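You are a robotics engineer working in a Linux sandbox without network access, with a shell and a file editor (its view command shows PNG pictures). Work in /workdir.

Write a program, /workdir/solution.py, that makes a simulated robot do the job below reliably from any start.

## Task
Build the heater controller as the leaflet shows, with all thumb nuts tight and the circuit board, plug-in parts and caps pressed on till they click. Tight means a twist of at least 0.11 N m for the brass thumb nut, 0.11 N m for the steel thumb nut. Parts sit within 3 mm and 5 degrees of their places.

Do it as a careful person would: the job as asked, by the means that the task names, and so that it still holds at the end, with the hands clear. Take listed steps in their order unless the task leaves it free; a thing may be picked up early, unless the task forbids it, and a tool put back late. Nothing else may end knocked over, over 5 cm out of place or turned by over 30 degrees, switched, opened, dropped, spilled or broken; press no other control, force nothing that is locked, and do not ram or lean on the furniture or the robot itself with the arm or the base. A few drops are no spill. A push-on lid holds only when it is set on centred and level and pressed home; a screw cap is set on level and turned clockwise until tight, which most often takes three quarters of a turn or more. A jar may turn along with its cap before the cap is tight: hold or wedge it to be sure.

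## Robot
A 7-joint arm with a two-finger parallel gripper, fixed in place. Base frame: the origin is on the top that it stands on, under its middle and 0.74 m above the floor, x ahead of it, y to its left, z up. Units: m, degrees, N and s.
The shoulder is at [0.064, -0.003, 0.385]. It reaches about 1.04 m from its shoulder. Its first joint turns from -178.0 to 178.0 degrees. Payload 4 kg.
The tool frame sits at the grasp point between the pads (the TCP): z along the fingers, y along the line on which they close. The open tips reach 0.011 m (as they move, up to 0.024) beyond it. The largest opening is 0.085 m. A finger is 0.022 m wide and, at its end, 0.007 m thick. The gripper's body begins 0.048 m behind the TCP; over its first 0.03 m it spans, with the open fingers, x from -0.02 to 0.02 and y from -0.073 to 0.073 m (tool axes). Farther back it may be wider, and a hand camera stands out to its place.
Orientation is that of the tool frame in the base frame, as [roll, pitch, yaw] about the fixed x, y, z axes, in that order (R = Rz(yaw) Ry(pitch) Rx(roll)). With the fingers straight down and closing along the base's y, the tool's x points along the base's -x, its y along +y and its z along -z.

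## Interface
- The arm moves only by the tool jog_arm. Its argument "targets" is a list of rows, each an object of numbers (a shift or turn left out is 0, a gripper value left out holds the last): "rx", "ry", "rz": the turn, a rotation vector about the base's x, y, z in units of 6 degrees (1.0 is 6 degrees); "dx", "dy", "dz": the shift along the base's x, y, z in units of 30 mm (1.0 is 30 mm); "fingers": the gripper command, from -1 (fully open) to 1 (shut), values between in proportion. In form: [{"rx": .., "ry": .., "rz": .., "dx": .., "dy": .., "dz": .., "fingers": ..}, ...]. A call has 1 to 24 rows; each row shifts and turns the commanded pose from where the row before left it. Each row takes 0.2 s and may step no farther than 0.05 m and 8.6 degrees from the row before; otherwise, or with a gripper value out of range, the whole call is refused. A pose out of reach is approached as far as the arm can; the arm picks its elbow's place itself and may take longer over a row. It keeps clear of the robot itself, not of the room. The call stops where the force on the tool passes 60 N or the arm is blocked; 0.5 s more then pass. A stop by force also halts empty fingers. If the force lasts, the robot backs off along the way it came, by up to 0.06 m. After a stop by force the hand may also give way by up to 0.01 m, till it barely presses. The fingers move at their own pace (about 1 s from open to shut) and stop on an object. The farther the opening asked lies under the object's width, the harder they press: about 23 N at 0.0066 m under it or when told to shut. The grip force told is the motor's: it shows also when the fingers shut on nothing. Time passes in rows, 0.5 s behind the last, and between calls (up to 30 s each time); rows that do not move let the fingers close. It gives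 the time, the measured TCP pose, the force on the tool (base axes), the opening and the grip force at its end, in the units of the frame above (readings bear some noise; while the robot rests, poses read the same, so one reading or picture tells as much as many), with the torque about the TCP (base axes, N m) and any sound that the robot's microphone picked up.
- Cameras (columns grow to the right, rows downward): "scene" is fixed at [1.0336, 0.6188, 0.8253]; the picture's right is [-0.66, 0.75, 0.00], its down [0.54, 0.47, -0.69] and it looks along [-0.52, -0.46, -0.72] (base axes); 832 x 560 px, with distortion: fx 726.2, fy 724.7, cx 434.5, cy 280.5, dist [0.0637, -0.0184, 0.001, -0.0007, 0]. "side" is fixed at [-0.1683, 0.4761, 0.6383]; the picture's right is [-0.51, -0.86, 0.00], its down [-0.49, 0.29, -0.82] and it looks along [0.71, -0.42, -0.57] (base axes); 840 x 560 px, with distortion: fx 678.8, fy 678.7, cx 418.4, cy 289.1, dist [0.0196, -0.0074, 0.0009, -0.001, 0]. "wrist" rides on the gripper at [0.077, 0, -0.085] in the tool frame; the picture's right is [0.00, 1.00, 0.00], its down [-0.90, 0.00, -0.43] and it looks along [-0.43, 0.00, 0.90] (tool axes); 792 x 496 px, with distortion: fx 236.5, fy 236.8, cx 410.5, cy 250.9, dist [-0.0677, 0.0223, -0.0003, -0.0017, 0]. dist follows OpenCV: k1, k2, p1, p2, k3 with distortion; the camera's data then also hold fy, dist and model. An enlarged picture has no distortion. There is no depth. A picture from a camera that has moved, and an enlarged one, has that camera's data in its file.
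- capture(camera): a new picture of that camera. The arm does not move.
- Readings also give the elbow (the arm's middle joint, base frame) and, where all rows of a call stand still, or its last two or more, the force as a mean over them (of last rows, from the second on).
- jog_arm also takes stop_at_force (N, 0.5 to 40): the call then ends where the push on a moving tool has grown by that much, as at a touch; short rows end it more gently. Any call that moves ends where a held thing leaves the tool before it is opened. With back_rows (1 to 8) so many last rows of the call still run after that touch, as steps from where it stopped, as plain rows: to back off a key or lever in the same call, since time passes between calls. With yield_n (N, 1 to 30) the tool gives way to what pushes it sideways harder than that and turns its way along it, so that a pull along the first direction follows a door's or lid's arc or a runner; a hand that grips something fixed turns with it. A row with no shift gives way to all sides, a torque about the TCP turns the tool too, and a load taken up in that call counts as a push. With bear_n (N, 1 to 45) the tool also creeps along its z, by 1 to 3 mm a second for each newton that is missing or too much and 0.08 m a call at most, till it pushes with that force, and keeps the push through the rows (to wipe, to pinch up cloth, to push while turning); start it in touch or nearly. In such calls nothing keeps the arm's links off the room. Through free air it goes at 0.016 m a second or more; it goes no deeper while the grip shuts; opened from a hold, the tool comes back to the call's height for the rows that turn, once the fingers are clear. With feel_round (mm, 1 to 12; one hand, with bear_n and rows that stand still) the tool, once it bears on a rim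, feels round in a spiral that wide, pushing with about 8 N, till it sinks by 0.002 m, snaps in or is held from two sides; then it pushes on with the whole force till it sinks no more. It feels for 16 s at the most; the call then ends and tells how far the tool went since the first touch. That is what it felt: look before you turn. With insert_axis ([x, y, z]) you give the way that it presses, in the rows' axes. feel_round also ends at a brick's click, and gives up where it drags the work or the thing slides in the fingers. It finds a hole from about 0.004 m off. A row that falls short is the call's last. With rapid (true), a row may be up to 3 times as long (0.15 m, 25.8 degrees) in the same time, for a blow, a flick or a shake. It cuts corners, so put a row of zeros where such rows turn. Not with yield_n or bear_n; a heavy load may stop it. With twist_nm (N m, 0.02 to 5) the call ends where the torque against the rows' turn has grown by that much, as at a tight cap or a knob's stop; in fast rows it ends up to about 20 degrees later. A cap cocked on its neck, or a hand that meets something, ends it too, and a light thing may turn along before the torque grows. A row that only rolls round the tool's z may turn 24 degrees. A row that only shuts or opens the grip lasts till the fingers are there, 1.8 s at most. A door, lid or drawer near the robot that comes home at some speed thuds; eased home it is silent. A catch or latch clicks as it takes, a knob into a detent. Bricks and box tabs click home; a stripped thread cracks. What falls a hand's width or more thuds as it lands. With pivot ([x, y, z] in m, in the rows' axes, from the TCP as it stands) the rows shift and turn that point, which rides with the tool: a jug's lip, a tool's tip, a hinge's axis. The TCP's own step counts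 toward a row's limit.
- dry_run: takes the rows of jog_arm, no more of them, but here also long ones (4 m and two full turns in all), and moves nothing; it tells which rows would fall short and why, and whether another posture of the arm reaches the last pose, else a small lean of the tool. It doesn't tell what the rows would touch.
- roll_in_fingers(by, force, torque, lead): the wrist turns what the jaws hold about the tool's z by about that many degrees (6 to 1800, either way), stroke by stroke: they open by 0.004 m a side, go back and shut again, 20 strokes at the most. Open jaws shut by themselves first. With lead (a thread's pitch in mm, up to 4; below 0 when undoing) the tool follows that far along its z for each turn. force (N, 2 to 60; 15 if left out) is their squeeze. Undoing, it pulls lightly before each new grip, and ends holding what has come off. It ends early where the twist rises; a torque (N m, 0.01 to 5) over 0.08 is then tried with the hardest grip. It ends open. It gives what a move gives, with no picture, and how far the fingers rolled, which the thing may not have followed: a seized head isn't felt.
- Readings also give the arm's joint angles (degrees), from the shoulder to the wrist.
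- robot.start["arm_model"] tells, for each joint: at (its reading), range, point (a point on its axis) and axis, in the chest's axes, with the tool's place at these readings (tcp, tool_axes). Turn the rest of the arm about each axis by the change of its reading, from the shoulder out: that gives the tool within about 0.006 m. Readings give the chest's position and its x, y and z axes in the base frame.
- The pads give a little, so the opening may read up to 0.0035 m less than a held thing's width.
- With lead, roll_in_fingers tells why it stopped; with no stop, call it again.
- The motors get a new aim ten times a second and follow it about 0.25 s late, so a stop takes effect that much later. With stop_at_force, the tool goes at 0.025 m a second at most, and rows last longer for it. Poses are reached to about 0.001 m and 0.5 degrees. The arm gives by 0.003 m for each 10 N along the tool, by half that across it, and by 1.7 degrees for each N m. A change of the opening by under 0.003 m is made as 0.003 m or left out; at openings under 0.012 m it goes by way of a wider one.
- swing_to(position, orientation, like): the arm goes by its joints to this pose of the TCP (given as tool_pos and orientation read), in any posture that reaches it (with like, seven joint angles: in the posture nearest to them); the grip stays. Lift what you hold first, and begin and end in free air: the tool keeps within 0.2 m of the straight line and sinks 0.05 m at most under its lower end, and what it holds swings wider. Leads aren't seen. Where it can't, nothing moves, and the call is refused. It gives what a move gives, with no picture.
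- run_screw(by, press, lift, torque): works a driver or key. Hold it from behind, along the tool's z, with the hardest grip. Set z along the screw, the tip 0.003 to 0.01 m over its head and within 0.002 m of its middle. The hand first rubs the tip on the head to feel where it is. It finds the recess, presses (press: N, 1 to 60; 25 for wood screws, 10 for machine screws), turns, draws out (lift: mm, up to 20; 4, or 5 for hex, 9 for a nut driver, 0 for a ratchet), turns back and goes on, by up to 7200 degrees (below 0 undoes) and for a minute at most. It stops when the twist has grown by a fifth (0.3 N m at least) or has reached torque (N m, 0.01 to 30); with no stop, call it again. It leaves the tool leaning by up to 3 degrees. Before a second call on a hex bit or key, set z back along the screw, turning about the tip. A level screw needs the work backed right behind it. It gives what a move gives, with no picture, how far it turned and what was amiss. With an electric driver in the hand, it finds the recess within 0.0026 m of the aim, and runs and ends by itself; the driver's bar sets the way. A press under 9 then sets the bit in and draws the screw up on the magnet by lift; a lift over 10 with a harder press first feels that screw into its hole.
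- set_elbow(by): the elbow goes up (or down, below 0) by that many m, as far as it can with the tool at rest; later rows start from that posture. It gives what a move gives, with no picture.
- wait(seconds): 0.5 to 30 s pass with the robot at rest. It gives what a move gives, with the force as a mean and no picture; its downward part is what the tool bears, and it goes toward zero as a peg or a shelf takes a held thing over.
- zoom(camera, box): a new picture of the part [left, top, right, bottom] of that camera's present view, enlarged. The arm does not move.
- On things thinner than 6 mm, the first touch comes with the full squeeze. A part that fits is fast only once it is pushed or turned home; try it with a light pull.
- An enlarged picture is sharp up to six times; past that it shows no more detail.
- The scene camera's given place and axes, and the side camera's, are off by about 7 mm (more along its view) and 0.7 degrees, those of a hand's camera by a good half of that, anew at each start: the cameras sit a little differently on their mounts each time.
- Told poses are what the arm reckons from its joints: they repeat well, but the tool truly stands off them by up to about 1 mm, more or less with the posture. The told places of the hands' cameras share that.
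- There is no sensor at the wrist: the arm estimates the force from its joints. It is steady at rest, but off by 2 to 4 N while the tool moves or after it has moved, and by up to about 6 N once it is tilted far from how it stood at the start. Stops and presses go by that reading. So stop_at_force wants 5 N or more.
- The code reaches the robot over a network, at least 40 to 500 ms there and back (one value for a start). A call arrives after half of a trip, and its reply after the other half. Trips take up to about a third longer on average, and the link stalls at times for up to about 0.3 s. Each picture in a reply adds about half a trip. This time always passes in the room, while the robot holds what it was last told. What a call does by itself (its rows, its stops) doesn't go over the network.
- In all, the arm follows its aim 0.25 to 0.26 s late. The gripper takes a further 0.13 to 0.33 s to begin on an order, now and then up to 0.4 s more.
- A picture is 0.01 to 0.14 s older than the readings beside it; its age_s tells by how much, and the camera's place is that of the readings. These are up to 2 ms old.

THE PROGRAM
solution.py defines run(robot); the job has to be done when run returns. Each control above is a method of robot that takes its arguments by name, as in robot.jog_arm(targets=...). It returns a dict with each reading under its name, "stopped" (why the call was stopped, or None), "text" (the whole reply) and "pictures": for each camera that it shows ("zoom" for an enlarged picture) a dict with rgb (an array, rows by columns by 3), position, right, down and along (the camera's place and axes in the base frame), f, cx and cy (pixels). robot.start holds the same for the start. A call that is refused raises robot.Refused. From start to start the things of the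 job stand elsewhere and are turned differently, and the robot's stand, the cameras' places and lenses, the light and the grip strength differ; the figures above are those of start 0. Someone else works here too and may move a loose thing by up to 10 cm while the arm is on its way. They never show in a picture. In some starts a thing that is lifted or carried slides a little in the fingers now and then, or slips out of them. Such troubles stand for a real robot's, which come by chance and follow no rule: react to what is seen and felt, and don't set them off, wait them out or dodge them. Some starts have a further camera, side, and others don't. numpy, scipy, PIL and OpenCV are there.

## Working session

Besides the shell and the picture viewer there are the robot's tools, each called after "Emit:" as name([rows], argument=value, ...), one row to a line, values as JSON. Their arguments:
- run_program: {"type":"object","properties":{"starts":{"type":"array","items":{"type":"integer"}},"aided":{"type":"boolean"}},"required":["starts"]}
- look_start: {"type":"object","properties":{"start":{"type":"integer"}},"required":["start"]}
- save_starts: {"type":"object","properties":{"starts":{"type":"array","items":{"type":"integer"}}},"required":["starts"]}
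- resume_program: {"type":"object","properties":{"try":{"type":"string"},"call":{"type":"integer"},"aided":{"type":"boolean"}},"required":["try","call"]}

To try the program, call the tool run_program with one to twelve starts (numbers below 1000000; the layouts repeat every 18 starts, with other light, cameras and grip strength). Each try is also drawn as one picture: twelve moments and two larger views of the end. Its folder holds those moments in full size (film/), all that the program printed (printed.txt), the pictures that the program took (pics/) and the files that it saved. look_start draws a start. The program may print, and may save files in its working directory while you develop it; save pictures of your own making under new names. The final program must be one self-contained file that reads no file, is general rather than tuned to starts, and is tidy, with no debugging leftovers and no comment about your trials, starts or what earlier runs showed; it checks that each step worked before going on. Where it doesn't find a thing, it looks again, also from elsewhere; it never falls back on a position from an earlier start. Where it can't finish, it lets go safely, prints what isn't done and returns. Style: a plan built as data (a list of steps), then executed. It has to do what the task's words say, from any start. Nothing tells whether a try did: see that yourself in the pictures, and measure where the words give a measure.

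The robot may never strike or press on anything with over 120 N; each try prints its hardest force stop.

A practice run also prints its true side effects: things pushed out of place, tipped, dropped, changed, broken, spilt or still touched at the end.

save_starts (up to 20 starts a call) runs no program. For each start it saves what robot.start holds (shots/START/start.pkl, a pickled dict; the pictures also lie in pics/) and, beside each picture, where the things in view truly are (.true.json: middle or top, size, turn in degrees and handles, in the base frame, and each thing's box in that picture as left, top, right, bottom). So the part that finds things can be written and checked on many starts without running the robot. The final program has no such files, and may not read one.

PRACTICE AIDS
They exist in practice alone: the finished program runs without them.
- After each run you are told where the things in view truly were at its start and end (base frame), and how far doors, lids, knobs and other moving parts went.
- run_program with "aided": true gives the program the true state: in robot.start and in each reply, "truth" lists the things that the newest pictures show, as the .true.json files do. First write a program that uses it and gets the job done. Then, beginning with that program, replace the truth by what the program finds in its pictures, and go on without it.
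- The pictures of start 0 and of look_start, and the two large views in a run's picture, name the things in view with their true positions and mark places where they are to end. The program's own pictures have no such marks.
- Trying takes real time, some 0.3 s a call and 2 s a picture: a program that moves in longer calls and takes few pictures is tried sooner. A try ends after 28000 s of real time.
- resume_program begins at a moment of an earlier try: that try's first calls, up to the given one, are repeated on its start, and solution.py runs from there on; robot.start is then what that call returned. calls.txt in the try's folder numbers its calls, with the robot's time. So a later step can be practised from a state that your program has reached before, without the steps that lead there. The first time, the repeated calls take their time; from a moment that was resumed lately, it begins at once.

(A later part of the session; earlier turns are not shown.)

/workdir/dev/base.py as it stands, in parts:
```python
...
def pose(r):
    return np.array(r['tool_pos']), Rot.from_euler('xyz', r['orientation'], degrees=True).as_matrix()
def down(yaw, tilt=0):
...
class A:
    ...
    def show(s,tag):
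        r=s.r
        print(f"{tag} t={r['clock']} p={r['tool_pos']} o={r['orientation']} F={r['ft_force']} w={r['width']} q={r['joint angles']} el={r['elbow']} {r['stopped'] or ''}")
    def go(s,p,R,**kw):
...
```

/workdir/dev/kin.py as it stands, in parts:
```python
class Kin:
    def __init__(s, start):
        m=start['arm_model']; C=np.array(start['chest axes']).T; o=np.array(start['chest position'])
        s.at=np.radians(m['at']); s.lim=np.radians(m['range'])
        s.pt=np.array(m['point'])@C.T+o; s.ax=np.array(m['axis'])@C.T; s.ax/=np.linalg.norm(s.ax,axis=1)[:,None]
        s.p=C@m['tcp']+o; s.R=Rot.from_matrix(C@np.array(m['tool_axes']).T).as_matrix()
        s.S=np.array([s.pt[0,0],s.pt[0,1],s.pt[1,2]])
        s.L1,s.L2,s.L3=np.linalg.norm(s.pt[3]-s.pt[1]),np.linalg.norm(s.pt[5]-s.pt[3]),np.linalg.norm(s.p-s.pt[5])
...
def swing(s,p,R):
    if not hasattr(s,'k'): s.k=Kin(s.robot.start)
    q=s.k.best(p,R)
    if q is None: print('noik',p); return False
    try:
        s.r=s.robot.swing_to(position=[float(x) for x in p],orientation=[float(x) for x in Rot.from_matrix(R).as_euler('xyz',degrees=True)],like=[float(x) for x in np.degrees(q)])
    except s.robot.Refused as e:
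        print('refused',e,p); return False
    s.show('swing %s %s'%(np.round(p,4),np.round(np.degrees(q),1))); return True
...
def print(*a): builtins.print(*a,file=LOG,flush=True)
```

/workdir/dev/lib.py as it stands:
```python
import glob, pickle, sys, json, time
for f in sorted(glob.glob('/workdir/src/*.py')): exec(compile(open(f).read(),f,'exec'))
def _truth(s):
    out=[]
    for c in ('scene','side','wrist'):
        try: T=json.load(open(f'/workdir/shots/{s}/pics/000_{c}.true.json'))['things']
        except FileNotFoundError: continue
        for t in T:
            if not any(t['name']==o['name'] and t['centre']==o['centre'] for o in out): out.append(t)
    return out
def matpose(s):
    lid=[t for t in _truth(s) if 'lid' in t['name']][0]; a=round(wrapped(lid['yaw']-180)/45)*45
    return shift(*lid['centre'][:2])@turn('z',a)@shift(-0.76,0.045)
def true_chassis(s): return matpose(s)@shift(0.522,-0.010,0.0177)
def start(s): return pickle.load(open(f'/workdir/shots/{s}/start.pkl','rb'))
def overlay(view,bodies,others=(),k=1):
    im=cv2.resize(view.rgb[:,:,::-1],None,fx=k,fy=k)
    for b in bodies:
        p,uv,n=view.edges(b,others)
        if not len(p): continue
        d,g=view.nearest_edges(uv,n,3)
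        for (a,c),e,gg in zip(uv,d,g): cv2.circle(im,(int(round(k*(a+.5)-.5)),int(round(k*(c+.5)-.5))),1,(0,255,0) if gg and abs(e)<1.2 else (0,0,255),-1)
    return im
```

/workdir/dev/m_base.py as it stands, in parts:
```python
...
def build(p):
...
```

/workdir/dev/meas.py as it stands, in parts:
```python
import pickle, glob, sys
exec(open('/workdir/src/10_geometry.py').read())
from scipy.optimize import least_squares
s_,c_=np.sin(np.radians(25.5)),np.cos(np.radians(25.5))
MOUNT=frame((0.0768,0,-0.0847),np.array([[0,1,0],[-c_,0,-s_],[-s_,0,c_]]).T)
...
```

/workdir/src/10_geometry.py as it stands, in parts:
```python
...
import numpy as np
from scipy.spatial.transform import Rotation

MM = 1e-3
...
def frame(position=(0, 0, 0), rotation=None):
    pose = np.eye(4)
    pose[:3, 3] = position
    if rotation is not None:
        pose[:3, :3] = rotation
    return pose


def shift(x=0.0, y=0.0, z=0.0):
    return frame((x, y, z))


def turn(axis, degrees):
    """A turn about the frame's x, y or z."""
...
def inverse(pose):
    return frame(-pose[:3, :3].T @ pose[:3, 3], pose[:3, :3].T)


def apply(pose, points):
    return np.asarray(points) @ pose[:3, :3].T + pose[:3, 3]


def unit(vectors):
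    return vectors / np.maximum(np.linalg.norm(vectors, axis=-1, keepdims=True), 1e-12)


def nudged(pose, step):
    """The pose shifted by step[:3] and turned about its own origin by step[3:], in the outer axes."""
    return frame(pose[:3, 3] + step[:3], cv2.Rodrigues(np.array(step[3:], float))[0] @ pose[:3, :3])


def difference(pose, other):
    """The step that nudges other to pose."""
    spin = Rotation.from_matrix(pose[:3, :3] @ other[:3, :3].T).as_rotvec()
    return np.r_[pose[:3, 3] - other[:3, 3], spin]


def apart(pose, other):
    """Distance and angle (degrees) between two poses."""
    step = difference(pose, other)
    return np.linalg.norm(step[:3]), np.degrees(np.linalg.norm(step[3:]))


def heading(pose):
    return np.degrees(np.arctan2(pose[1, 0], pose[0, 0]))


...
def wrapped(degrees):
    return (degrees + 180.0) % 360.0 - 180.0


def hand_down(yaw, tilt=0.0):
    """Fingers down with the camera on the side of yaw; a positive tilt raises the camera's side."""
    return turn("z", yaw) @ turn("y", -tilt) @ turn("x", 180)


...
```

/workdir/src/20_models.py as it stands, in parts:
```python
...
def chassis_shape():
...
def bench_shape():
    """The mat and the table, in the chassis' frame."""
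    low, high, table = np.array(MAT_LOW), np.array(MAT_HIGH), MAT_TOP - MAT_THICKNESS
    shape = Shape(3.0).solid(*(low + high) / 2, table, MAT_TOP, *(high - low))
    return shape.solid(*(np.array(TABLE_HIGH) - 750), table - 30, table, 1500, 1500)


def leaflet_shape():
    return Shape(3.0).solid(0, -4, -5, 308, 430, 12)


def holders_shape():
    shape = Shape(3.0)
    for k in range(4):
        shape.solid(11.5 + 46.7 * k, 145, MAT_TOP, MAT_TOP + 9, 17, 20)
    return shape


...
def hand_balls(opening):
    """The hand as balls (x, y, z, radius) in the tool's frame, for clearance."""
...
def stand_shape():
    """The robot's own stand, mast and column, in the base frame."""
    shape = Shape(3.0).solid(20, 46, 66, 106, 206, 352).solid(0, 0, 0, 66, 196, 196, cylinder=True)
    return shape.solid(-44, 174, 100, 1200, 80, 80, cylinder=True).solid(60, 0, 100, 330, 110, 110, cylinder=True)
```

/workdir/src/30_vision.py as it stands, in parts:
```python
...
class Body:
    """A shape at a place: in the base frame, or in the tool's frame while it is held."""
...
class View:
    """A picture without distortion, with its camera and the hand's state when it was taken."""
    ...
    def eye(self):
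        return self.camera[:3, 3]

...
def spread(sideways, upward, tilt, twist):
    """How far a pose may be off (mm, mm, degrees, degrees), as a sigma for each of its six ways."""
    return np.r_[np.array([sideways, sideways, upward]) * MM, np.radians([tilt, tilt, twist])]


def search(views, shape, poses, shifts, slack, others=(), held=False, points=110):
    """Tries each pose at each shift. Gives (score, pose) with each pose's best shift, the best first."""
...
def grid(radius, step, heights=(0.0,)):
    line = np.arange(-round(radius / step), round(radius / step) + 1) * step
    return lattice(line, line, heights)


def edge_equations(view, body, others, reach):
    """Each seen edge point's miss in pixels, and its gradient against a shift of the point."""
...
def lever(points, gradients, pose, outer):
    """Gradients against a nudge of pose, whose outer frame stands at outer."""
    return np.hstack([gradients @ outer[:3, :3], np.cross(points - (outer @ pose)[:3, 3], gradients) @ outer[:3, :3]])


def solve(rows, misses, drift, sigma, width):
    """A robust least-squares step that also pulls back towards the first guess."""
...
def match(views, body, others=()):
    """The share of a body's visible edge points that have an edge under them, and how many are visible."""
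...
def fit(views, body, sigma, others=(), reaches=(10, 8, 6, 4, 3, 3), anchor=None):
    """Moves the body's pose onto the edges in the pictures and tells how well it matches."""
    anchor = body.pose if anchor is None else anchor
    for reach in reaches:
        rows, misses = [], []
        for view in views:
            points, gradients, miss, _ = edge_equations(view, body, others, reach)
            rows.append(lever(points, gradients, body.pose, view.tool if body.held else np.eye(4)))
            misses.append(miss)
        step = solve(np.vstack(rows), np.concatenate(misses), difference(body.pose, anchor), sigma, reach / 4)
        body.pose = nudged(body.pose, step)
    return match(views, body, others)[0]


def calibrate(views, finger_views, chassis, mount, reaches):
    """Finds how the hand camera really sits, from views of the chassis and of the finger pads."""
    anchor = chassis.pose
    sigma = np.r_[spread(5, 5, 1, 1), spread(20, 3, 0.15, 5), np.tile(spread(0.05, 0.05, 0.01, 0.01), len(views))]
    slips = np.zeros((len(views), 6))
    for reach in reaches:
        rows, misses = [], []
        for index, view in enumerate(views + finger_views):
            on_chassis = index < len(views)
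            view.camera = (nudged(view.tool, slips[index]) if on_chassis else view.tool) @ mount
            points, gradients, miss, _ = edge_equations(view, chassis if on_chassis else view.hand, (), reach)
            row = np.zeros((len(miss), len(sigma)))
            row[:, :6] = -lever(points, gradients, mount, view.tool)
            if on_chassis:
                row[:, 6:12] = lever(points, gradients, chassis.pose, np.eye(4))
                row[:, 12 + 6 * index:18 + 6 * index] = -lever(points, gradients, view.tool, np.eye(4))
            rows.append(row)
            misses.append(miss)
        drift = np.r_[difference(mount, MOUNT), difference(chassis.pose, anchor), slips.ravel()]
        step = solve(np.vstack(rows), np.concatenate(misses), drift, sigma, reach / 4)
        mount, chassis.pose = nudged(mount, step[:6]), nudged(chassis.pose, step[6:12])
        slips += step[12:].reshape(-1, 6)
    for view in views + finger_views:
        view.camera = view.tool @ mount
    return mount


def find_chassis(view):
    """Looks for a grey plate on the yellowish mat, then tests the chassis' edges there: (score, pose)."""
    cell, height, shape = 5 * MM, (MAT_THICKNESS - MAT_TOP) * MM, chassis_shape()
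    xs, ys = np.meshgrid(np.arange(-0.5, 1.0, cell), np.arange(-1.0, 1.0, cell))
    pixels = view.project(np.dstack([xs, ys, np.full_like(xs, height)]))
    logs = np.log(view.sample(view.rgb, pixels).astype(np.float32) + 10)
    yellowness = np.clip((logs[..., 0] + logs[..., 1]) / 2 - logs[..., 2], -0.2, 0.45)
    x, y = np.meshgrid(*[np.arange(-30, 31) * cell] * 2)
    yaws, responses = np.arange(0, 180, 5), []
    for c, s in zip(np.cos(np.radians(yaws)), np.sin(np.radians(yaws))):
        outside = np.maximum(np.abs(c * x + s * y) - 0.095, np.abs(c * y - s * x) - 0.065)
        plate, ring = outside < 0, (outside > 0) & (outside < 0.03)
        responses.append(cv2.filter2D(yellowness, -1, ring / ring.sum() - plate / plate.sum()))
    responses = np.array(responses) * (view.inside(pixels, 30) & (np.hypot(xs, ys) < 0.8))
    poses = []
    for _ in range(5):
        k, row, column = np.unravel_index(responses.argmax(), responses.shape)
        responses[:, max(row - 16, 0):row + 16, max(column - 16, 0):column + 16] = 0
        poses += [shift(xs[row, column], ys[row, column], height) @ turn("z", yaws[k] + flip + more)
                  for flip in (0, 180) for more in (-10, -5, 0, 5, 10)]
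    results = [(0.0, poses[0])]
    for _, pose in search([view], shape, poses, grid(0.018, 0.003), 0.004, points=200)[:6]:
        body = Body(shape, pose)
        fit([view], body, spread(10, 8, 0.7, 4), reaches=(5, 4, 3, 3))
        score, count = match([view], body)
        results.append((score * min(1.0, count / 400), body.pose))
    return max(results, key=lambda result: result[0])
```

```bash
cd /workdir; cat > src/40_arm.py <<'E'


# ----------------------------------------------------------------------------------------- the arm

class Arm:
    """The arm's kinematics, from the model that the robot tells. Joint angles are in radians."""

    def __init__(self, start):
        model, chest = start["arm_model"], frame(start["chest position"], np.transpose(start["chest axes"]))
        self.rest, self.limits = np.radians(model["at"]), np.radians(model["range"])
        self.points, self.axes = apply(chest, model["point"]), unit(np.array(model["axis"]) @ chest[:3, :3].T)
        self.tool = chest @ frame(model["tcp"], Rotation.from_matrix(np.transpose(model["tool_axes"])).as_matrix())
        self.skews = np.cross(np.eye(3), self.axes[:, None])
        self.shoulder = np.r_[self.points[0, :2], self.points[1, 2]]
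        self.links = np.linalg.norm(np.diff(np.vstack([self.points[1::2], self.tool[:3, 3]]), axis=0), axis=1)

    def forward(self, angles):
        """The tool's pose, and each joint's point and axis."""
        change = (angles - self.rest)[:, None, None]
        turns = np.eye(3) + np.sin(change) * self.skews + (1 - np.cos(change)) * self.skews @ self.skews
        rotation, offset, points, axes = np.eye(3), np.zeros(3), np.zeros((7, 3)), np.zeros((7, 3))
        for k in range(7):
            points[k], axes[k] = rotation @ self.points[k] + offset, rotation @ self.axes[k]
            rotation = rotation @ turns[k]
            offset = points[k] - rotation @ self.points[k]
        return frame(offset, rotation) @ self.tool, points, axes

    def refine(self, pose, angles):
        """Joint angles near the given ones that reach the pose, or None."""
        for _ in range(12):
            tool, points, axes = self.forward(angles)
            miss = np.r_[pose[:3, 3] - tool[:3, 3], 0.3 * cv2.Rodrigues(pose[:3, :3] @ tool[:3, :3].T)[0].ravel()]
            if np.linalg.norm(miss) < 0.3 * MM:
                return angles
            jacobian = np.vstack([np.cross(axes, tool[:3, 3] - points).T, 0.3 * axes.T])
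            angles = angles + jacobian.T @ np.linalg.solve(jacobian @ jacobian.T + 1e-5 * np.eye(6), miss)
        return None

    def solutions(self, pose, swivel):
        """The postures that reach the pose with the elbow swivelled that many degrees from straight up."""
        upper, lower, hand = self.links
        to_wrist = pose[:3, 3] - hand * pose[:3, 2] - self.shoulder
        span = np.linalg.norm(to_wrist)
        bend = (span ** 2 - upper ** 2 - lower ** 2) / (2 * upper * lower)
        if abs(bend) > 1:
            return
        along = to_wrist / span
        up = Rotation.from_rotvec(along * np.radians(swivel)).apply(unit(UP - along[2] * along))
        share = (upper + lower * bend) / span
        to_elbow, across = share * along + np.sqrt(1 - share ** 2) * up, np.cross(up, along)
        upper_arm = np.column_stack([np.cross(across, to_elbow), across, to_elbow])
        forearm = upper_arm @ turn("y", np.degrees(np.arccos(bend)))[:3, :3]
        seed = np.r_[self.zyz(upper_arm) * (1, 1, -1), np.arccos(bend),
                     self.zyz(forearm.T @ pose[:3, :3] * (-1, -1, 1)) * (-1, 1, -1)]
        angles = self.refine(pose, seed)
        if angles is not None:
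            flipped = angles * (1, 1, 1, 1, 1, -1, 1) + np.array([0, 0, 0, 0, 1, 0, 1]) * np.pi
            yield from (np.radians(wrapped(np.degrees(each))) for each in (angles, flipped))

    @staticmethod
    def zyz(rotation):
        return np.array([np.arctan2(rotation[1, 2], rotation[0, 2]), np.arccos(np.clip(rotation[2, 2], -1, 1)),
                         np.arctan2(rotation[2, 1], -rotation[2, 0])])

    def strain(self, angles):
        """How awkward a posture is: near a joint's limit, stretched out or with a straight wrist."""
        room = np.degrees(np.minimum(angles - self.limits[:, 0], self.limits[:, 1] - angles))
        elbow, roll, wrist = np.degrees(np.abs(angles[3:6]))
        if room.min() < 3 or elbow < 16 or wrist < 6:
            return np.inf
        return np.sum(np.maximum(20 - room, 0)) + max(35 - elbow, 0) + 2 * max(20 - wrist, 0) + 0.1 * roll

    def posture(self, poses):
        """The easiest posture at the first pose from which the arm can go on through the others: (strain, angles)."""
        best = np.inf, None
        for swivel in (0, -20, 20, -40, 40):
            if best[0] < abs(swivel) / 2:
                break
            for first in self.solutions(poses[0], swivel):
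                angles, worst = first, self.strain(first)
                for pose in poses[1:]:
                    angles = self.refine(pose, angles) if worst < np.inf else None
                    worst = np.inf if angles is None else max(worst, self.strain(angles))
                if worst + abs(swivel) / 2 < best[0]:
                    best = worst + abs(swivel) / 2, first
        return best

    def forearm_balls(self, angles):
        points = self.forward(angles)[1]
        return np.column_stack([np.linspace(points[3], points[5], 6), np.full(6, 0.05)])


def moved(pose, balls):
    return np.column_stack([apply(pose, balls[:, :3]), balls[:, 3]])


def clearance(balls, bodies, enough=0.03):
    """The least gap between the balls and the bodies, counted up to enough."""
    for body in bodies:
        local, corners = apply(inverse(body.pose), balls[:, :3]), body.shape.corners()
        reach = balls[:, 3:] + enough
        near = np.all((local > corners.min(0) - reach) & (local < corners.max(0) + reach), axis=1)
        if near.any():
            enough = min(enough, np.min(body.shape.distance(local[near]) - balls[near, 3]))
    return enough


def between(start, end, count):
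    """Poses along the straight way from start to end, the end included."""
    step = difference(end, start)
    return [nudged(start, step * (k + 1) / count) for k in range(count)]


class Trouble(Exception):
    """A step went wrong in a way that another attempt may mend."""


class Hand:
    """The robot's controls in metres and poses, with its latest readings."""

    def __init__(self, robot):
        self.robot, self.reply, self.mount = robot, robot.start, MOUNT
        self.lens = robot.start["pictures"]["wrist"]
        self.sounds = ""

    @property
    def tool(self):
        rotation = Rotation.from_euler("xyz", self.reply["orientation"], degrees=True)
        return frame(self.reply["tool_pos"], rotation.as_matrix())

    @property
    def angles(self):
        return np.radians(self.reply["joint angles"])

    @property
    def width(self):
        return float(np.clip(self.reply["width"], 0, OPEN))

    @property
    def force(self):
        return np.array(self.reply["ft_force"])

    def do(self, control, **arguments):
        try:
            self.reply = getattr(self.robot, control)(**arguments)
        except self.robot.Refused as refusal:
            raise Trouble(f"{control} was refused: {refusal}") from refusal
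        return self.reply["stopped"]

    def jog(self, steps, **options):
        """Runs steps (a shift in m and a turn in radians each) and tells why they stopped, if they did."""
        scale = np.repeat([1 / 0.03, np.degrees(1) / 6], 3)
        rows = [dict(zip(("dx", "dy", "dz", "rx", "ry", "rz"), map(float, step * scale))) for step in steps]
        for first in range(0, len(rows), 24):
            if self.do("jog_arm", targets=rows[first:first + 24], **options):
                break
        return self.reply["stopped"]

    def move(self, goal, stride=0.025, **options):
        """Goes straight to the goal, in rows no longer than stride."""
        distance, angle = apart(goal, self.tool)
        count = int(max(distance / stride, angle / 6)) + 1
        return self.jog([difference(goal, self.tool) / count] * count, **options)

    def swing(self, goal, angles):
        orientation = Rotation.from_matrix(goal[:3, :3]).as_euler("xyz", degrees=True)
        return self.do("swing_to", position=goal[:3, 3].tolist(), orientation=orientation.tolist(),
                       like=np.degrees(angles).tolist())

    def grip(self, opening):
        self.do("jog_arm", targets=[{"fingers": float(np.clip(1 - 2 * opening / OPEN, -1, 1))}])

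    def look(self, points=None, margin=0.01):
        """A picture of the hand camera, enlarged to show these points with a margin round them."""
        if points is None:
            return View(self.robot.capture(camera="wrist")["pictures"]["wrist"], self.mount, self.width)
        local = apply(inverse(self.tool @ self.mount), points)
        local[:, 2] = np.maximum(local[:, 2], 0.02)
        size = np.array(self.lens["rgb"].shape[1::-1])
        matrix = np.array([[self.lens["f"], 0, self.lens["cx"]], [0, self.lens["f"], self.lens["cy"]], [0, 0, 1]])
        local[:, :2] = np.clip(local[:, :2], -2 * local[:, 2:], 2 * local[:, 2:])
        pixels = cv2.projectPoints(local, np.zeros(3), np.zeros(3), matrix, np.array(self.lens["dist"], float))[0][:, 0]
        border = margin * self.lens["f"] / local[:, 2:]
        low, high = np.maximum((pixels - border).min(0), 0), np.minimum((pixels + border).max(0), size)
        half = size / 2 * np.clip(np.max((high - low) / size), 1 / 6, 0.9)
        middle = np.clip((low + high) / 2, half, size - half)
        box = np.round(np.r_[middle - half, middle + half]).astype(int).tolist()
        return View(self.robot.zoom(camera="wrist", box=box)["pictures"]["zoom"], self.mount, self.width)
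E
cat > dev/t1.py <<'E'
exec(open('/workdir/dev/lib.py').read())
for s in range(0,18,3):
    d=start(s); a=Arm(d); q=np.radians(d['joint angles'])
    print(s,d['chest position'],d['tool_pos'],d['orientation'],a.shoulder.round(3),a.links.round(4),a.forward(q)[0][:3,3].round(4))
t=time.time()
for x,yaw,tilt in ((0.5,0,0),(0.5,90,0),(0.5,180,0),(0.9,0,-30),(0.9,180,30),(0.9,0,30),(0.2,0,0),(0.2,0,30),(0.2,0,-30),(.5,90,45)):
    P=shift(x,0.05,0.03)@hand_down(yaw,tilt); c,q=a.posture([P@shift(z=-0.08),P]); print(x,yaw,tilt,round(c,1),None if q is None else np.degrees(q).round(), None if q is None else apart(a.forward(q)[0],P@shift(z=-0.08)))
print(time.time()-t)
print(d['text'][:1500])
E
python3 dev/t1.py
```

```text
0 [-0.0001, 0.0001, 0.3848] [0.3454, 0.4271, 0.2978] [180.0, 0.0, 180.0] [0.06  0.    0.385] [0.4208 0.3144 0.3095] [0.3453 0.4272 0.2975]
3 [-0.0001, 0.0001, 0.3848] [0.3003, 0.3402, 0.3665] [-180.0, 0.0, -179.9] [0.06  0.    0.385] [0.4208 0.3143 0.3095] [0.3002 0.3398 0.3666]
6 [0.0, -0.0001, 0.3849] [0.4932, -0.2284, 0.3669] [-180.0, 0.0, 180.0] [ 0.06  -0.     0.385] [0.4208 0.3144 0.3095] [ 0.4937 -0.2282  0.367 ]
9 [0.0, -0.0001, 0.3848] [0.1967, -0.4614, 0.2606] [-179.9, 0.1, -180.0] [ 0.06  -0.     0.385] [0.4208 0.3144 0.3095] [ 0.1962 -0.4613  0.2604]
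12 [-0.0002, -0.0, 0.3847] [0.4615, 0.2176, 0.3637] [-179.9, 0.1, 180.0] [0.06  0.    0.385] [0.4208 0.3144 0.3095] [0.4608 0.2174 0.3635]
15 [0.0, -0.0, 0.3847] [0.5371, -0.0827, 0.2934] [-180.0, 0.0, -180.0] [0.06  0.    0.385] [0.4208 0.3145 0.3095] [ 0.5373 -0.0836  0.293 ]
0.5 0 0 1.0 [  6.  43.  -0. 107.   0.  30.  -6.] (np.float64(1.916441283556793e-06), np.float64(7.247811794345555e-05))
0.5 90 0 0.9 [  6.  43.  -0. 107.   0.  30.  84.] (np.float64(2.1510037668157543e-06), np.float64(8.018903642586357e-05))
0.5 180 0 14.2 [-12.  47. -28. 106.  36.  35. 141.] (np.float64(6.103083318494875e-05), np.float64(0.004753492544901549))
0.9 0 -30 inf None None
0.9 180 30 inf None None
0.9 0 30 0.5 [ 4. 67. -0. 57.  5. 25. -8.] (np.float64(1.1281807905712249e-06), np.float64(0.0001501221067638601))
0.2 0 0 inf None None
0.2 0 30 inf None None
0.2 0 -30 10.3 [  8.  46.   0. 128.  -7.  37.  -2.] (np.float64(3.362911587446081e-06), np.float64(0.0001409478673832254))
0.5 90 45 9.4 [-27.  60.   0.  96. -47.  59. 155.] (np.float64(2.0977109294293313e-06), np.float64(8.600117774755472e-05))
0.013813972473144531
clock: 0.0
tool_pos: [0.5371, -0.0827, 0.2934]
orientation: [-180.0, 0.0, -180.0]
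ft_force: [0.0, 0.0, 0.0]
moment: [0.0, 0.0, 0.0]
width: 0.0853
gripper_force: 0.1
joint angles: [16.9, 33.9, 43.4, 89.8, -24.7, 66.2, -148.3]
elbow: [0.2901, 0.0631, 0.732]
chest position: [0.0, -0.0, 0.3847]
chest axes: [[1.0, 0.0, 0.0], [0.0, 1.0, 0.0], [0.0, 0.0, 1.0]]
```

```bash
cd /workdir; cat > dev/t1.py <<'E'
exec(open('/workdir/dev/lib.py').read())
for s in range(0,18,2):
    d=start(s); h=frame(d['tool_pos'],Rotation.from_euler('xyz',d['orientation'],degrees=True).as_matrix()); p=d['pictures']['wrist']
    v=View(p); e=difference(inverse(h)@v.camera,MOUNT); print(s,(e[:3]*1e3).round(2),np.degrees(e[3:]).round(2),p['f'],p['rgb'].shape,p['position'],p['right'])
E
python3 dev/t1.py; cat runs/005_start0/calls.txt | head -20; cat runs/005_start0/printed.txt | tail
```

```text
0 [ 0.1  0.3 -0.2] [-0.08 -0.01 -0.04] 236.5 (496, 792, 3) [0.2685 0.4274 0.3827] [-6.0e-04  1.0e+00  1.4e-03]
2 [0.55 0.14 0.16] [0.04 0.04 0.07] 236.5 (496, 792, 3) [0.3822 0.1848 0.3668] [-5.e-04  1.e+00 -7.e-04]
4 [-0.25 -0.35 -0.13] [ 0.01 -0.07  0.  ] 236.5 (496, 792, 3) [ 0.4874 -0.1691  0.3748] [ 1.0e-04  1.0e+00 -1.9e-03]
6 [ 0.   0.2 -0.1] [ 0.02 -0.04  0.02] 236.5 (496, 792, 3) [ 0.4164 -0.2282  0.4517] [ 4.e-04  1.e+00 -4.e-04]
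8 [-0.3  0.2 -0.1] [-0.03  0.01  0.07] 236.5 (496, 792, 3) [ 0.4638 -0.0576  0.3596] [1.1e-03 1.0e+00 6.0e-04]
10 [-0.2   0.29  0.23] [-0.01  0.02  0.06] 236.5 (496, 792, 3) [0.4663 0.0172 0.3642] [-7.0e-04  1.0e+00 -1.5e-03]
12 [-0.25 -0.15 -0.13] [0.02 0.08 0.1 ] 236.5 (496, 792, 3) [0.3848 0.2176 0.4484] [ 0.0018  1.     -0.0021]
14 [-0.15 -0.27  0.17] [-0.09  0.08  0.11] 236.5 (496, 792, 3) [0.4669 0.001  0.3541] [1.0e-04 1.0e+00 1.6e-03]
16 [-0.35 -0.1   0.07] [ 0.01  0.04 -0.04] 236.5 (496, 792, 3) [0.4297 0.1634 0.3491] [-7.e-04  1.e+00 -1.e-04]
1 7.8 s swing_to
2 8.6 s jog_arm
3 9.7 s wait
4 9.8 s capture
5 10.1 s zoom
6 10.2 s zoom
7 11.8 s jog_arm
8 12.9 s wait
9 13.0 s capture
10 13.2 s zoom
11 13.4 s zoom
12 14.9 s jog_arm
13 16.0 s wait
14 16.1 s capture
15 16.3 s zoom
16 16.5 s zoom
17 17.9 s jog_arm
18 19.0 s wait
19 19.1 s capture
20 19.3 s zoom
```

```bash
cd /workdir; cat > dev/t1.py <<'E'
exec(open('/workdir/dev/lib.py').read())
E=[]
for f in sorted(glob.glob('runs/005_start0/*.pkl')):
    p=pickle.load(open(f,'rb'))
    if np.linalg.norm(p['position']-p['tool'][0])>0.2: continue
    v=View(p); e=difference(inverse(frame(*p['tool']))@v.camera,MOUNT); E.append(np.r_[e[:3]*1e3,np.degrees(e[3:])])
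    if '/f' in f: print(f,E[-1].round(2),p['tool'][0],p['position'])
print(np.mean(E,0).round(3),np.std(E,0).round(3))
E
python3 dev/t1.py; grep -E "grip" runs/005_start0/log.txt | cut -c1-150
```

```text
runs/005_start0/f0.pkl [-0.05 -0.26  0.27  0.06  0.05 -0.06] [0.5004 0.1498 0.2499] [0.5773 0.1499 0.3342]
runs/005_start0/f18.pkl [-0.05 -0.36  0.27  0.06  0.05 -0.06] [0.5004 0.1497 0.2499] [0.5773 0.1499 0.3342]
runs/005_start0/f40.pkl [-0.05 -0.36  0.17  0.06  0.05 -0.06] [0.5004 0.1497 0.2499] [0.5773 0.1499 0.3343]
runs/005_start0/f60.pkl [-0.05 -0.36  0.27  0.06  0.05 -0.06] [0.5004 0.1497 0.25  ] [0.5773 0.1499 0.3343]
runs/005_start0/f85.pkl [-0.05 -0.36  0.17  0.06  0.05 -0.06] [0.5004 0.1497 0.25  ] [0.5773 0.1499 0.3344]
runs/005_start0/fz0.pkl [-0.05 -0.26  0.27  0.06  0.05 -0.06] [0.5004 0.1498 0.2499] [0.5773 0.1499 0.3342]
runs/005_start0/fz18.pkl [-0.05 -0.36  0.27  0.06  0.05 -0.06] [0.5004 0.1497 0.2499] [0.5773 0.1499 0.3342]
runs/005_start0/fz40.pkl [-0.05 -0.36  0.17  0.06  0.05 -0.06] [0.5004 0.1497 0.2499] [0.5773 0.1499 0.3343]
runs/005_start0/fz60.pkl [-0.05 -0.36  0.27  0.06  0.05 -0.06] [0.5004 0.1497 0.25  ] [0.5773 0.1499 0.3343]
runs/005_start0/fz85.pkl [-0.05 -0.36  0.17  0.06  0.05 -0.06] [0.5004 0.1497 0.25  ] [0.5773 0.1499 0.3344]
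[ 0.024 -0.141  0.039  0.035  0.033 -0.046] [0.177 0.18  0.188 0.051 0.055 0.031]
grip t=8.6 p=[0.5004, 0.1497, 0.25] o=[-179.8, 0.1, 0.1] F=[1.0, 1.4, 0.0] w=0.0851 q=[18.5, 30.5, 0.1, 96.3, -0.3, 53.3, -18.2] el=[0.264, 0.0629, 0.
grip t=11.8 p=[0.5004, 0.1497, 0.25] o=[-179.8, 0.1, 0.1] F=[1.1, 1.4, 0.0] w=0.0604 q=[18.5, 30.5, 0.1, 96.3, -0.3, 53.3, -18.2] el=[0.264, 0.0629, 0
grip t=14.9 p=[0.5004, 0.1497, 0.2499] o=[-179.8, 0.1, 0.1] F=[1.2, 1.5, 0.2] w=0.0403 q=[18.5, 30.5, 0.1, 96.3, -0.3, 53.3, -18.2] el=[0.2637, 0.0631
grip t=17.9 p=[0.5004, 0.1497, 0.2499] o=[-179.8, 0.1, 0.1] F=[1.1, 1.7, -0.1] w=0.0182 q=[18.5, 30.5, 0.1, 96.3, -0.3, 53.3, -18.2] el=[0.2637, 0.063
grip t=20.8 p=[0.5004, 0.1498, 0.2499] o=[-179.8, 0.1, 0.1] F=[1.0, 1.5, 0.0] w=0.0 q=[18.5, 30.5, 0.1, 96.3, -0.3, 53.3, -18.2] el=[0.2637, 0.0631, 0
grip t=24.7 p=[0.5004, 0.1498, 0.2497] o=[-179.8, 0.1, 0.1] F=[1.0, 1.6, -0.3] w=0.0851 q=[18.5, 30.5, 0.1, 96.3, -0.3, 53.3, -18.2] el=[0.2637, 0.063
```

```bash
cd /workdir; cat > src/50_bench.py <<'E'


# --------------------------------------------------------------------------------- the work place

class Workplace:
    """What the robot knows of its bench, and how it gets about there."""

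    def __init__(self, robot):
        self.hand, self.arm = Hand(robot), Arm(robot.start)
        self.chassis = Body(chassis_shape(), None)
        self.fixtures, self.parts, self.held = [], [], None

    @property
    def level(self):
        """The height of the mat's top."""
        return self.chassis.pose[2, 3] + MAT_TOP * MM

    def obstacles(self, *but):
        placed = [part for part in self.parts if part.pose is not None and not part.held]
        return [body for body in self.fixtures + placed if body not in but]

    def balls(self, opening):
        """The hand with what it holds, as balls in the tool's frame."""
        if self.held is None:
            return hand_balls(opening)
        corners = apply(self.held.pose, self.held.shape.corners())
        return np.vstack([hand_balls(opening), np.column_stack([corners, np.zeros(len(corners))])])

    def gap(self, angles, balls):
        tool = self.arm.forward(angles)[0]
        return clearance(np.vstack([moved(tool, balls), self.arm.forearm_balls(angles)]), self.obstacles())

    def travel(self, goal, angles):
        """Swings to the goal by the joints, with the arm raised on the way as far as is needed."""
        start, balls = self.hand.angles, self.balls(self.hand.width)
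        needed = min(0.025, self.gap(start, balls) - 0.003, self.gap(angles, balls) - 0.003)
        for raised, both_ends in ((0, False), (8, False), (16, False), (12, True), (25, True), (40, True)):
            lift = np.radians([0, -raised, 0, 0, 0, 0, 0])
            count = int(np.degrees(np.abs(angles - start)[:6].max()) / 50) + (2 if raised else 1)
            stops = np.linspace(start, angles, count + 1) + lift
            route = [start, *(stops if both_ends else stops[1:-1]), angles]
            path = np.vstack([np.linspace(a, b, 12) for a, b in zip(route, route[1:])])
            if all(self.gap(each, balls) >= needed for each in path):
                break
        else:
            raise Trouble("there is no clear way for the arm")
        for stop in route[1:]:
            if self.hand.swing(goal if stop is angles else self.arm.forward(stop)[0], stop):
                raise Trouble(f"the arm was stopped on its way: {self.hand.reply['stopped']}")

    def viewpoint(self, target, distance, yaws, tilts=(0, 15, 30, -15, -30), bias=12):
        """The easiest pose that has the target that far from the camera, bias degrees off the fingers' way."""
        balls, best = self.balls(self.hand.width), (np.inf, None, None)
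        sight = self.hand.mount[:3, 3] + distance * turn("y", -bias)[:3, 2]
        for (rank, yaw), tilt in itertools.product(enumerate(yaws), tilts):
            pose = shift(*target) @ hand_down(yaw, tilt) @ shift(*-sight)
            cost = 4 * rank + abs(tilt - tilts[0])
            strain, angles = self.arm.posture([pose]) if cost < best[0] else (np.inf, None)
            if cost + strain < best[0] and self.gap(angles, balls) > 0.025:
                best = cost + strain, pose, angles
        if best[1] is None:
            raise Trouble("there is no place to look from")
        return best[1:]

    def outward(self, point):
        """Yaws for the hand at a point, with the camera away from the arm's column first."""
        bearing = np.degrees(np.arctan2(*(point[:2] - self.arm.shoulder[:2])[::-1]))
        return bearing + np.array([0, 40, -40, 80, -80, 120, -120, 160, -160])

    def find_chassis(self):
        """Finds the chassis in the first pictures, or else in new ones from high above."""
        pictures = self.hand.robot.start["pictures"]
        sightings = [find_chassis(View(pictures["wrist"], MOUNT))]
        if sightings[0][0] < 0.5:
            sightings += [find_chassis(View(pictures[name])) for name in pictures if name != "wrist"]
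        for bearing in (0, -45, 45, -90, 90):
            if max(score for score, _ in sightings) >= 0.5:
                break
            self.hand.move(shift(z=0.45 - self.hand.tool[2, 3]) @ self.hand.tool)
            overview = turn("z", bearing) @ shift(0.45, 0, 0.45) @ hand_down(0, 15)
            self.travel(overview, self.arm.posture([overview])[1])
            sightings.append(find_chassis(self.hand.look()))
        score, pose = max(sightings, key=lambda sighting: sighting[0])
        if score < 0.5:
            raise Trouble("the chassis was not found")
        self.anchor(shift(*pose[:2, 3], (MAT_THICKNESS - MAT_TOP) * MM) @ turn("z", heading(pose)))

    def anchor(self, pose):
        """Sets the chassis and the bench's fixed things round it."""
        self.chassis.pose = pose
        self.fixtures = [self.chassis, Body(bench_shape(), pose), Body(holders_shape(), pose),
                         Body(leaflet_shape(), pose @ LEAFLET_PLACE), Body(stand_shape(), np.eye(4))]

    def calibrate(self):
        """Looks at the chassis from all sides to learn its exact place and how the camera sits."""
        views, hand = [], self.hand
        middle = apply(self.chassis.pose, [0, 0, 25 * MM])
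        bearing = self.outward(middle)[0]
        hand.grip(0.06)
        for yaw, tilt in ((135, 0), (45, 20), (-45, -5), (-135, 15), (0, 0)):
            self.travel(*self.viewpoint(middle, 0.24, bearing + yaw + np.array([0, 15, -15]), (tilt, tilt + 10, 0)))
            views.append(hand.look(apply(self.chassis.pose, self.chassis.shape.corners()), 0.012))
        pads = [hand.look(apply(hand.tool, views[-1].hand.shape.corners()[[0, 7, 80, 87]]), 0.012)]
        slips = []
        for view in views:
            body = Body(self.chassis.shape, self.chassis.pose)
            turned = [body.pose @ turn("z", more) for more in np.arange(-2.5, 3)]
            body.pose = search([view], body.shape, turned, grid(0.021, 0.0015), 0.002, points=200)[0][1]
            fit([view], body, spread(3, 3, 1, 1))
            slips.append(body.pose)
        hand.mount = calibrate(views, pads, self.chassis, slips)
        if match(views, self.chassis)[0] < 0.5:
            raise Trouble("the chassis does not look as it should")
        self.anchor(self.chassis.pose)
E
python3 - <<'E'
s=open('/workdir/src/30_vision.py').read()
i=s.index('def calibrate'); j=s.index('def find_chassis')
s=s[:i]+'''def calibrate(views, finger_views, chassis, seen):
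    """Finds how the hand camera really sits, from the chassis as each view has seen it and from the pads."""
    anchor = chassis.pose

    def disagreement(step):
        correction, pose = nudged(MOUNT, step[:6]) @ inverse(MOUNT), nudged(anchor, step[6:])
        misses = [difference(view.tool @ correction @ inverse(view.tool) @ each, pose) / spread(0.3, 0.6, 0.3, 0.1)
                  for view, each in zip(views, seen)]
        return np.concatenate(misses + [step / np.r_[spread(4, 4, 0.5, 0.5), spread(20, 2, 0.15, 5)]])

    step = least_squares(disagreement, np.zeros(12), x_scale=1e-3, loss="soft_l1").x
    mount, chassis.pose = nudged(MOUNT, step[:6]), nudged(anchor, step[6:])
    sigma = np.r_[spread(4, 4, 0.5, 0.5), spread(20, 2, 0.03, 5), np.tile(spread(0.04, 0.04, 0.01, 0.01), len(views))]
    slips = np.zeros((len(views), 6))
    for reach in (8, 8, 6, 6, 4, 3, 3):
        rows, misses = [], []
        for index, view in enumerate(views + finger_views):
            on_chassis = index < len(views)
            view.camera = (nudged(view.tool, slips[index]) if on_chassis else view.tool) @ mount
            points, gradients, miss, _ = edge_equations(view, chassis if on_chassis else view.hand, (), reach)
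            row = np.zeros((len(miss), len(sigma)))
            row[:, :6] = -lever(points, gradients, mount, view.tool)
            if on_chassis:
                row[:, 6:12] = lever(points, gradients, chassis.pose, np.eye(4))
                row[:, 12 + 6 * index:18 + 6 * index] = -lever(points, gradients, view.tool, np.eye(4))
            rows.append(row)
            misses.append(miss)
        drift = np.r_[difference(mount, MOUNT), difference(chassis.pose, anchor), slips.ravel()]
        step = solve(np.vstack(rows), np.concatenate(misses), drift, sigma, reach / 4)
        mount, chassis.pose = nudged(mount, step[:6]), nudged(chassis.pose, step[6:12])
        slips += step[12:].reshape(-1, 6)
    for view in views + finger_views:
        view.camera = view.tool @ mount
    return mount


'''+s[j:]
open('/workdir/src/30_vision.py','w').write(s)
s=open('/workdir/src/10_geometry.py').read()
s=s.replace("from scipy.spatial.transform","from scipy.optimize import least_squares\nfrom scipy.spatial.transform")
open('/workdir/src/10_geometry.py','w').write(s)
E
cat > dev/hook.py <<'E'

# ======== DEV HOOKS
import builtins, pickle, time as _time, traceback
_LOG=open('log.txt','w'); _T0=_time.time(); VIEWS=[]
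def log(*a): builtins.print(*a,file=_LOG,flush=True)
def fmt(p): return f"[{p[0,3]*1e3:.2f} {p[1,3]*1e3:.2f} {p[2,3]*1e3:.2f} | {' '.join('%.2f'%x for x in Rotation.from_matrix(p[:3,:3]).as_euler('xyz',degrees=True))}]"
def fd(e): return f"[{' '.join('%.2f'%x for x in e[:3]*1e3)} | {' '.join('%.2f'%x for x in np.degrees(e[3:]))}]"
NC=[0]; WP=[None]
class Spy:
    def __init__(s,r): s._r=r; s.start=r.start; s.Refused=r.Refused
    def __getattr__(s,n):
        def f(**k):
            try: r=getattr(s._r,n)(**k)
            except s._r.Refused as e:
                NC[0]+=1; log(f'#{NC[0]} {n} REFUSED {e} {k}'); raise
            NC[0]+=1
            if n in('zoom','capture'):
                p=dict(list(r['pictures'].values())[0]); p.update(tool_pos=r.get('tool_pos'),orientation=r.get('orientation'),width=r.get('width'),mount=WP[0].hand.mount if WP[0] else None)
                VIEWS.append((NC[0],p)); log(f'#{NC[0]} {n} {k.get("box","")}')
                if SAVE:
                    q=dict(p); q['rgb']=None; pickle.dump(q,open(f'v{NC[0]:04d}.pkl','wb'))
                return r
            a={x:y for x,y in k.items() if x not in('targets','position','orientation','like')}
            if 'targets' in k:
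                t=k['targets']; a['n']=len(t); a['d']=[round(sum(x.get(c,0) for x in t)*30,2) for c in('dx','dy','dz')]
                if 'fingers' in t[-1]: a['w']=round((1-t[-1]['fingers'])*42.5,1)
            if 'like' in k: a['err']=round(float(np.abs(np.array(k['like'])-r['joint angles']).max()),1)
            T=frame(r['tool_pos'],Rotation.from_euler('xyz',r['orientation'],degrees=True).as_matrix())
            if WP[0] is not None and WP[0].chassis.pose is not None: T=inverse(WP[0].chassis.pose)@T
            std=('clock','tool_pos','orientation','ft_force','mean force','moment','width','gripper_force','joint angles','elbow','stopped','text','pictures','truth','chest position','chest axes')
            ex={x:y for x,y in r.items() if x not in std}
            log(f"#{NC[0]} t={r['clock']:.0f}/{_time.time()-_T0:.0f} {n} {a} -> {(T[:3,3]*1e3).round(1)} F={r['ft_force']} w={r['width']*1e3:.1f} g={r['gripper_force']} {r['stopped'] or ''} {ex or ''}"+(f" M={r['moment']}" if n=='roll_in_fingers' or 'twist_nm' in k else ''))
            if TEXT: log('   '+r['text'].replace('\n',' ; '))
            return r
        return f
SAVE=True; TEXT=False
E
cat > build.sh <<'E'
#!/bin/sh
# usage: build.sh [dev script]   (no argument = final file)
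cd /workdir
if [ -z "$1" ]; then cat src/*.py > solution.py; else cat src/*.py dev/hook.py "$@" > solution.py; fi
python3 -m py_compile solution.py
E
chmod +x build.sh
cat > dev/x_survey.py <<'E'
def run(robot):
    w=Workplace(Spy(robot)); WP[0]=w; h=w.hand
    w.find_chassis(); log('coarse',fmt(w.chassis.pose))
    w.calibrate(); log('chassis',fmt(w.chassis.pose),'mount',fd(difference(h.mount,MOUNT)))
    h.grip(OPEN)
    for y,xs in ((0.13,(-0.3,-0.1,0.1,0.3)),(-0.07,(0.3,0.1,-0.1,-0.3))):
        for x in xs:
            c=apply(w.chassis.pose,[x,y,MAT_TOP*MM])
            try: w.travel(*w.viewpoint(c,0.33,w.outward(c),bias=6))
            except Trouble as e: log('TROUBLE',e); continue
            h.look(c[None],0.15)
    pickle.dump((w.chassis.pose,h.mount),open('cal.pkl','wb'))
    if abs(robot.start['tool_pos'][0]-0.3454)<0.002:
        c=apply(w.chassis.pose,[0,0,0.02]); w.travel(*w.viewpoint(c,0.2,w.outward(c)))
        pts=apply(w.chassis.pose,w.chassis.shape.corners())
        def meas(tag):
            v=h.look(pts,0.005); b=Body(w.chassis.shape,w.chassis.pose); sc=fit([v],b,spread(2,2,.01,1))
            true=w.chassis.pose@inverse(b.pose)@v.tool
            log(tag,'told',fd(difference(h.tool,T0)),'cam',fd(difference(v.tool,T0)),'seen',fd(difference(true,T0)),round(sc,2))
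        T0=h.tool; meas('start')
        for st in ([0,0,0],[0,0,0],[0,0,0],[.3,0,0],[.3,0,0],[0,.3,0],[0,-.3,0],[0,0,-10],[0,0,-10],[0,0,20]):
            h.jog([np.r_[st,0,0,0]*MM]); meas(str(st))
        h.do('wait',seconds=1); meas('wait')
        for st in (.3,.3,-.6):
            h.jog([np.r_[0,0,0,0,0,np.radians(st)]]); meas('rz'+str(st))
        h.jog([np.r_[0,0,0,np.radians(.3),0,0]]); meas('rx.3')
E
./build.sh dev/x_survey.py
```

```text
(no output)
```

Emit:
run_program(starts=[0])

```text
start 0: the program ran to its end; ended at 78 s after 62 calls; force stops 0; side effects: none; picture: runs/006_start0/film.png
truly, at the start (base frame, m): gold heat sink middle [0.882, 0.109, 0.017], turned -100.0 degrees; white relay middle [0.759, 0.179, 0.021], turned 172.0 degrees; silver socket panel middle [0.287, -0.051, 0.036], turned -180.0 degrees; black mains panel middle [0.287, -0.109, 0.036], turned -180.0 degrees; teal vent panel middle [0.307, 0.056, 0.036], turned -180.0 degrees; teal vent panel middle [0.267, 0.003, 0.036], turned -180.0 degrees; black controller lid middle [0.76, -0.045, 0.027], turned -180.0 degrees; brass thumb nut middle [0.398, -0.087, 0.017], turned -86.0 degrees; brass thumb nut middle [0.281, 0.201, 0.006], turned 33.0 degrees; green circuit board middle [0.322, 0.13, 0.024], turned -180.0 degrees; red fuse middle [0.393, -0.044, 0.018], turned -136.0 degrees; blue timer module middle [0.756, 0.107, 0.018], turned -72.0 degrees; yellow capacitor middle [0.509, 0.099, 0.018], turned -100.0 degrees; purple sensor module middle [0.394, 0.127, 0.018], turned -38.0 degrees; steel thumb nut middle [0.427, 0.17, 0.017], turned 115.0 degrees; steel thumb nut middle [0.352, 0.183, 0.017], turned 116.0 degrees
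truly, at the end (base frame, m): gold heat sink middle [0.882, 0.109, 0.017], turned -100.0 degrees; white relay middle [0.759, 0.179, 0.021], turned 172.0 degrees; silver socket panel middle [0.287, -0.051, 0.036], turned -180.0 degrees; black mains panel middle [0.287, -0.109, 0.036], turned -180.0 degrees; teal vent panel middle [0.307, 0.056, 0.036], turned -180.0 degrees; teal vent panel middle [0.267, 0.003, 0.036], turned -180.0 degrees; black controller lid middle [0.76, -0.045, 0.027], turned -180.0 degrees; brass thumb nut middle [0.398, -0.087, 0.017], turned -86.0 degrees; brass thumb nut middle [0.281, 0.201, 0.006], turned 33.0 degrees; green circuit board middle [0.322, 0.13, 0.024], turned -180.0 degrees; red fuse middle [0.393, -0.044, 0.018], turned -136.0 degrees; blue timer module middle [0.756, 0.107, 0.018], turned -72.0 degrees; yellow capacitor middle [0.509, 0.099, 0.018], turned -100.0 degrees; purple sensor module middle [0.394, 0.127, 0.018], turned -38.0 degrees; steel thumb nut middle [0.427, 0.17, 0.017], turned 115.0 degrees; steel thumb nut middle [0.352, 0.183, 0.017], turned 116.0 degrees
```

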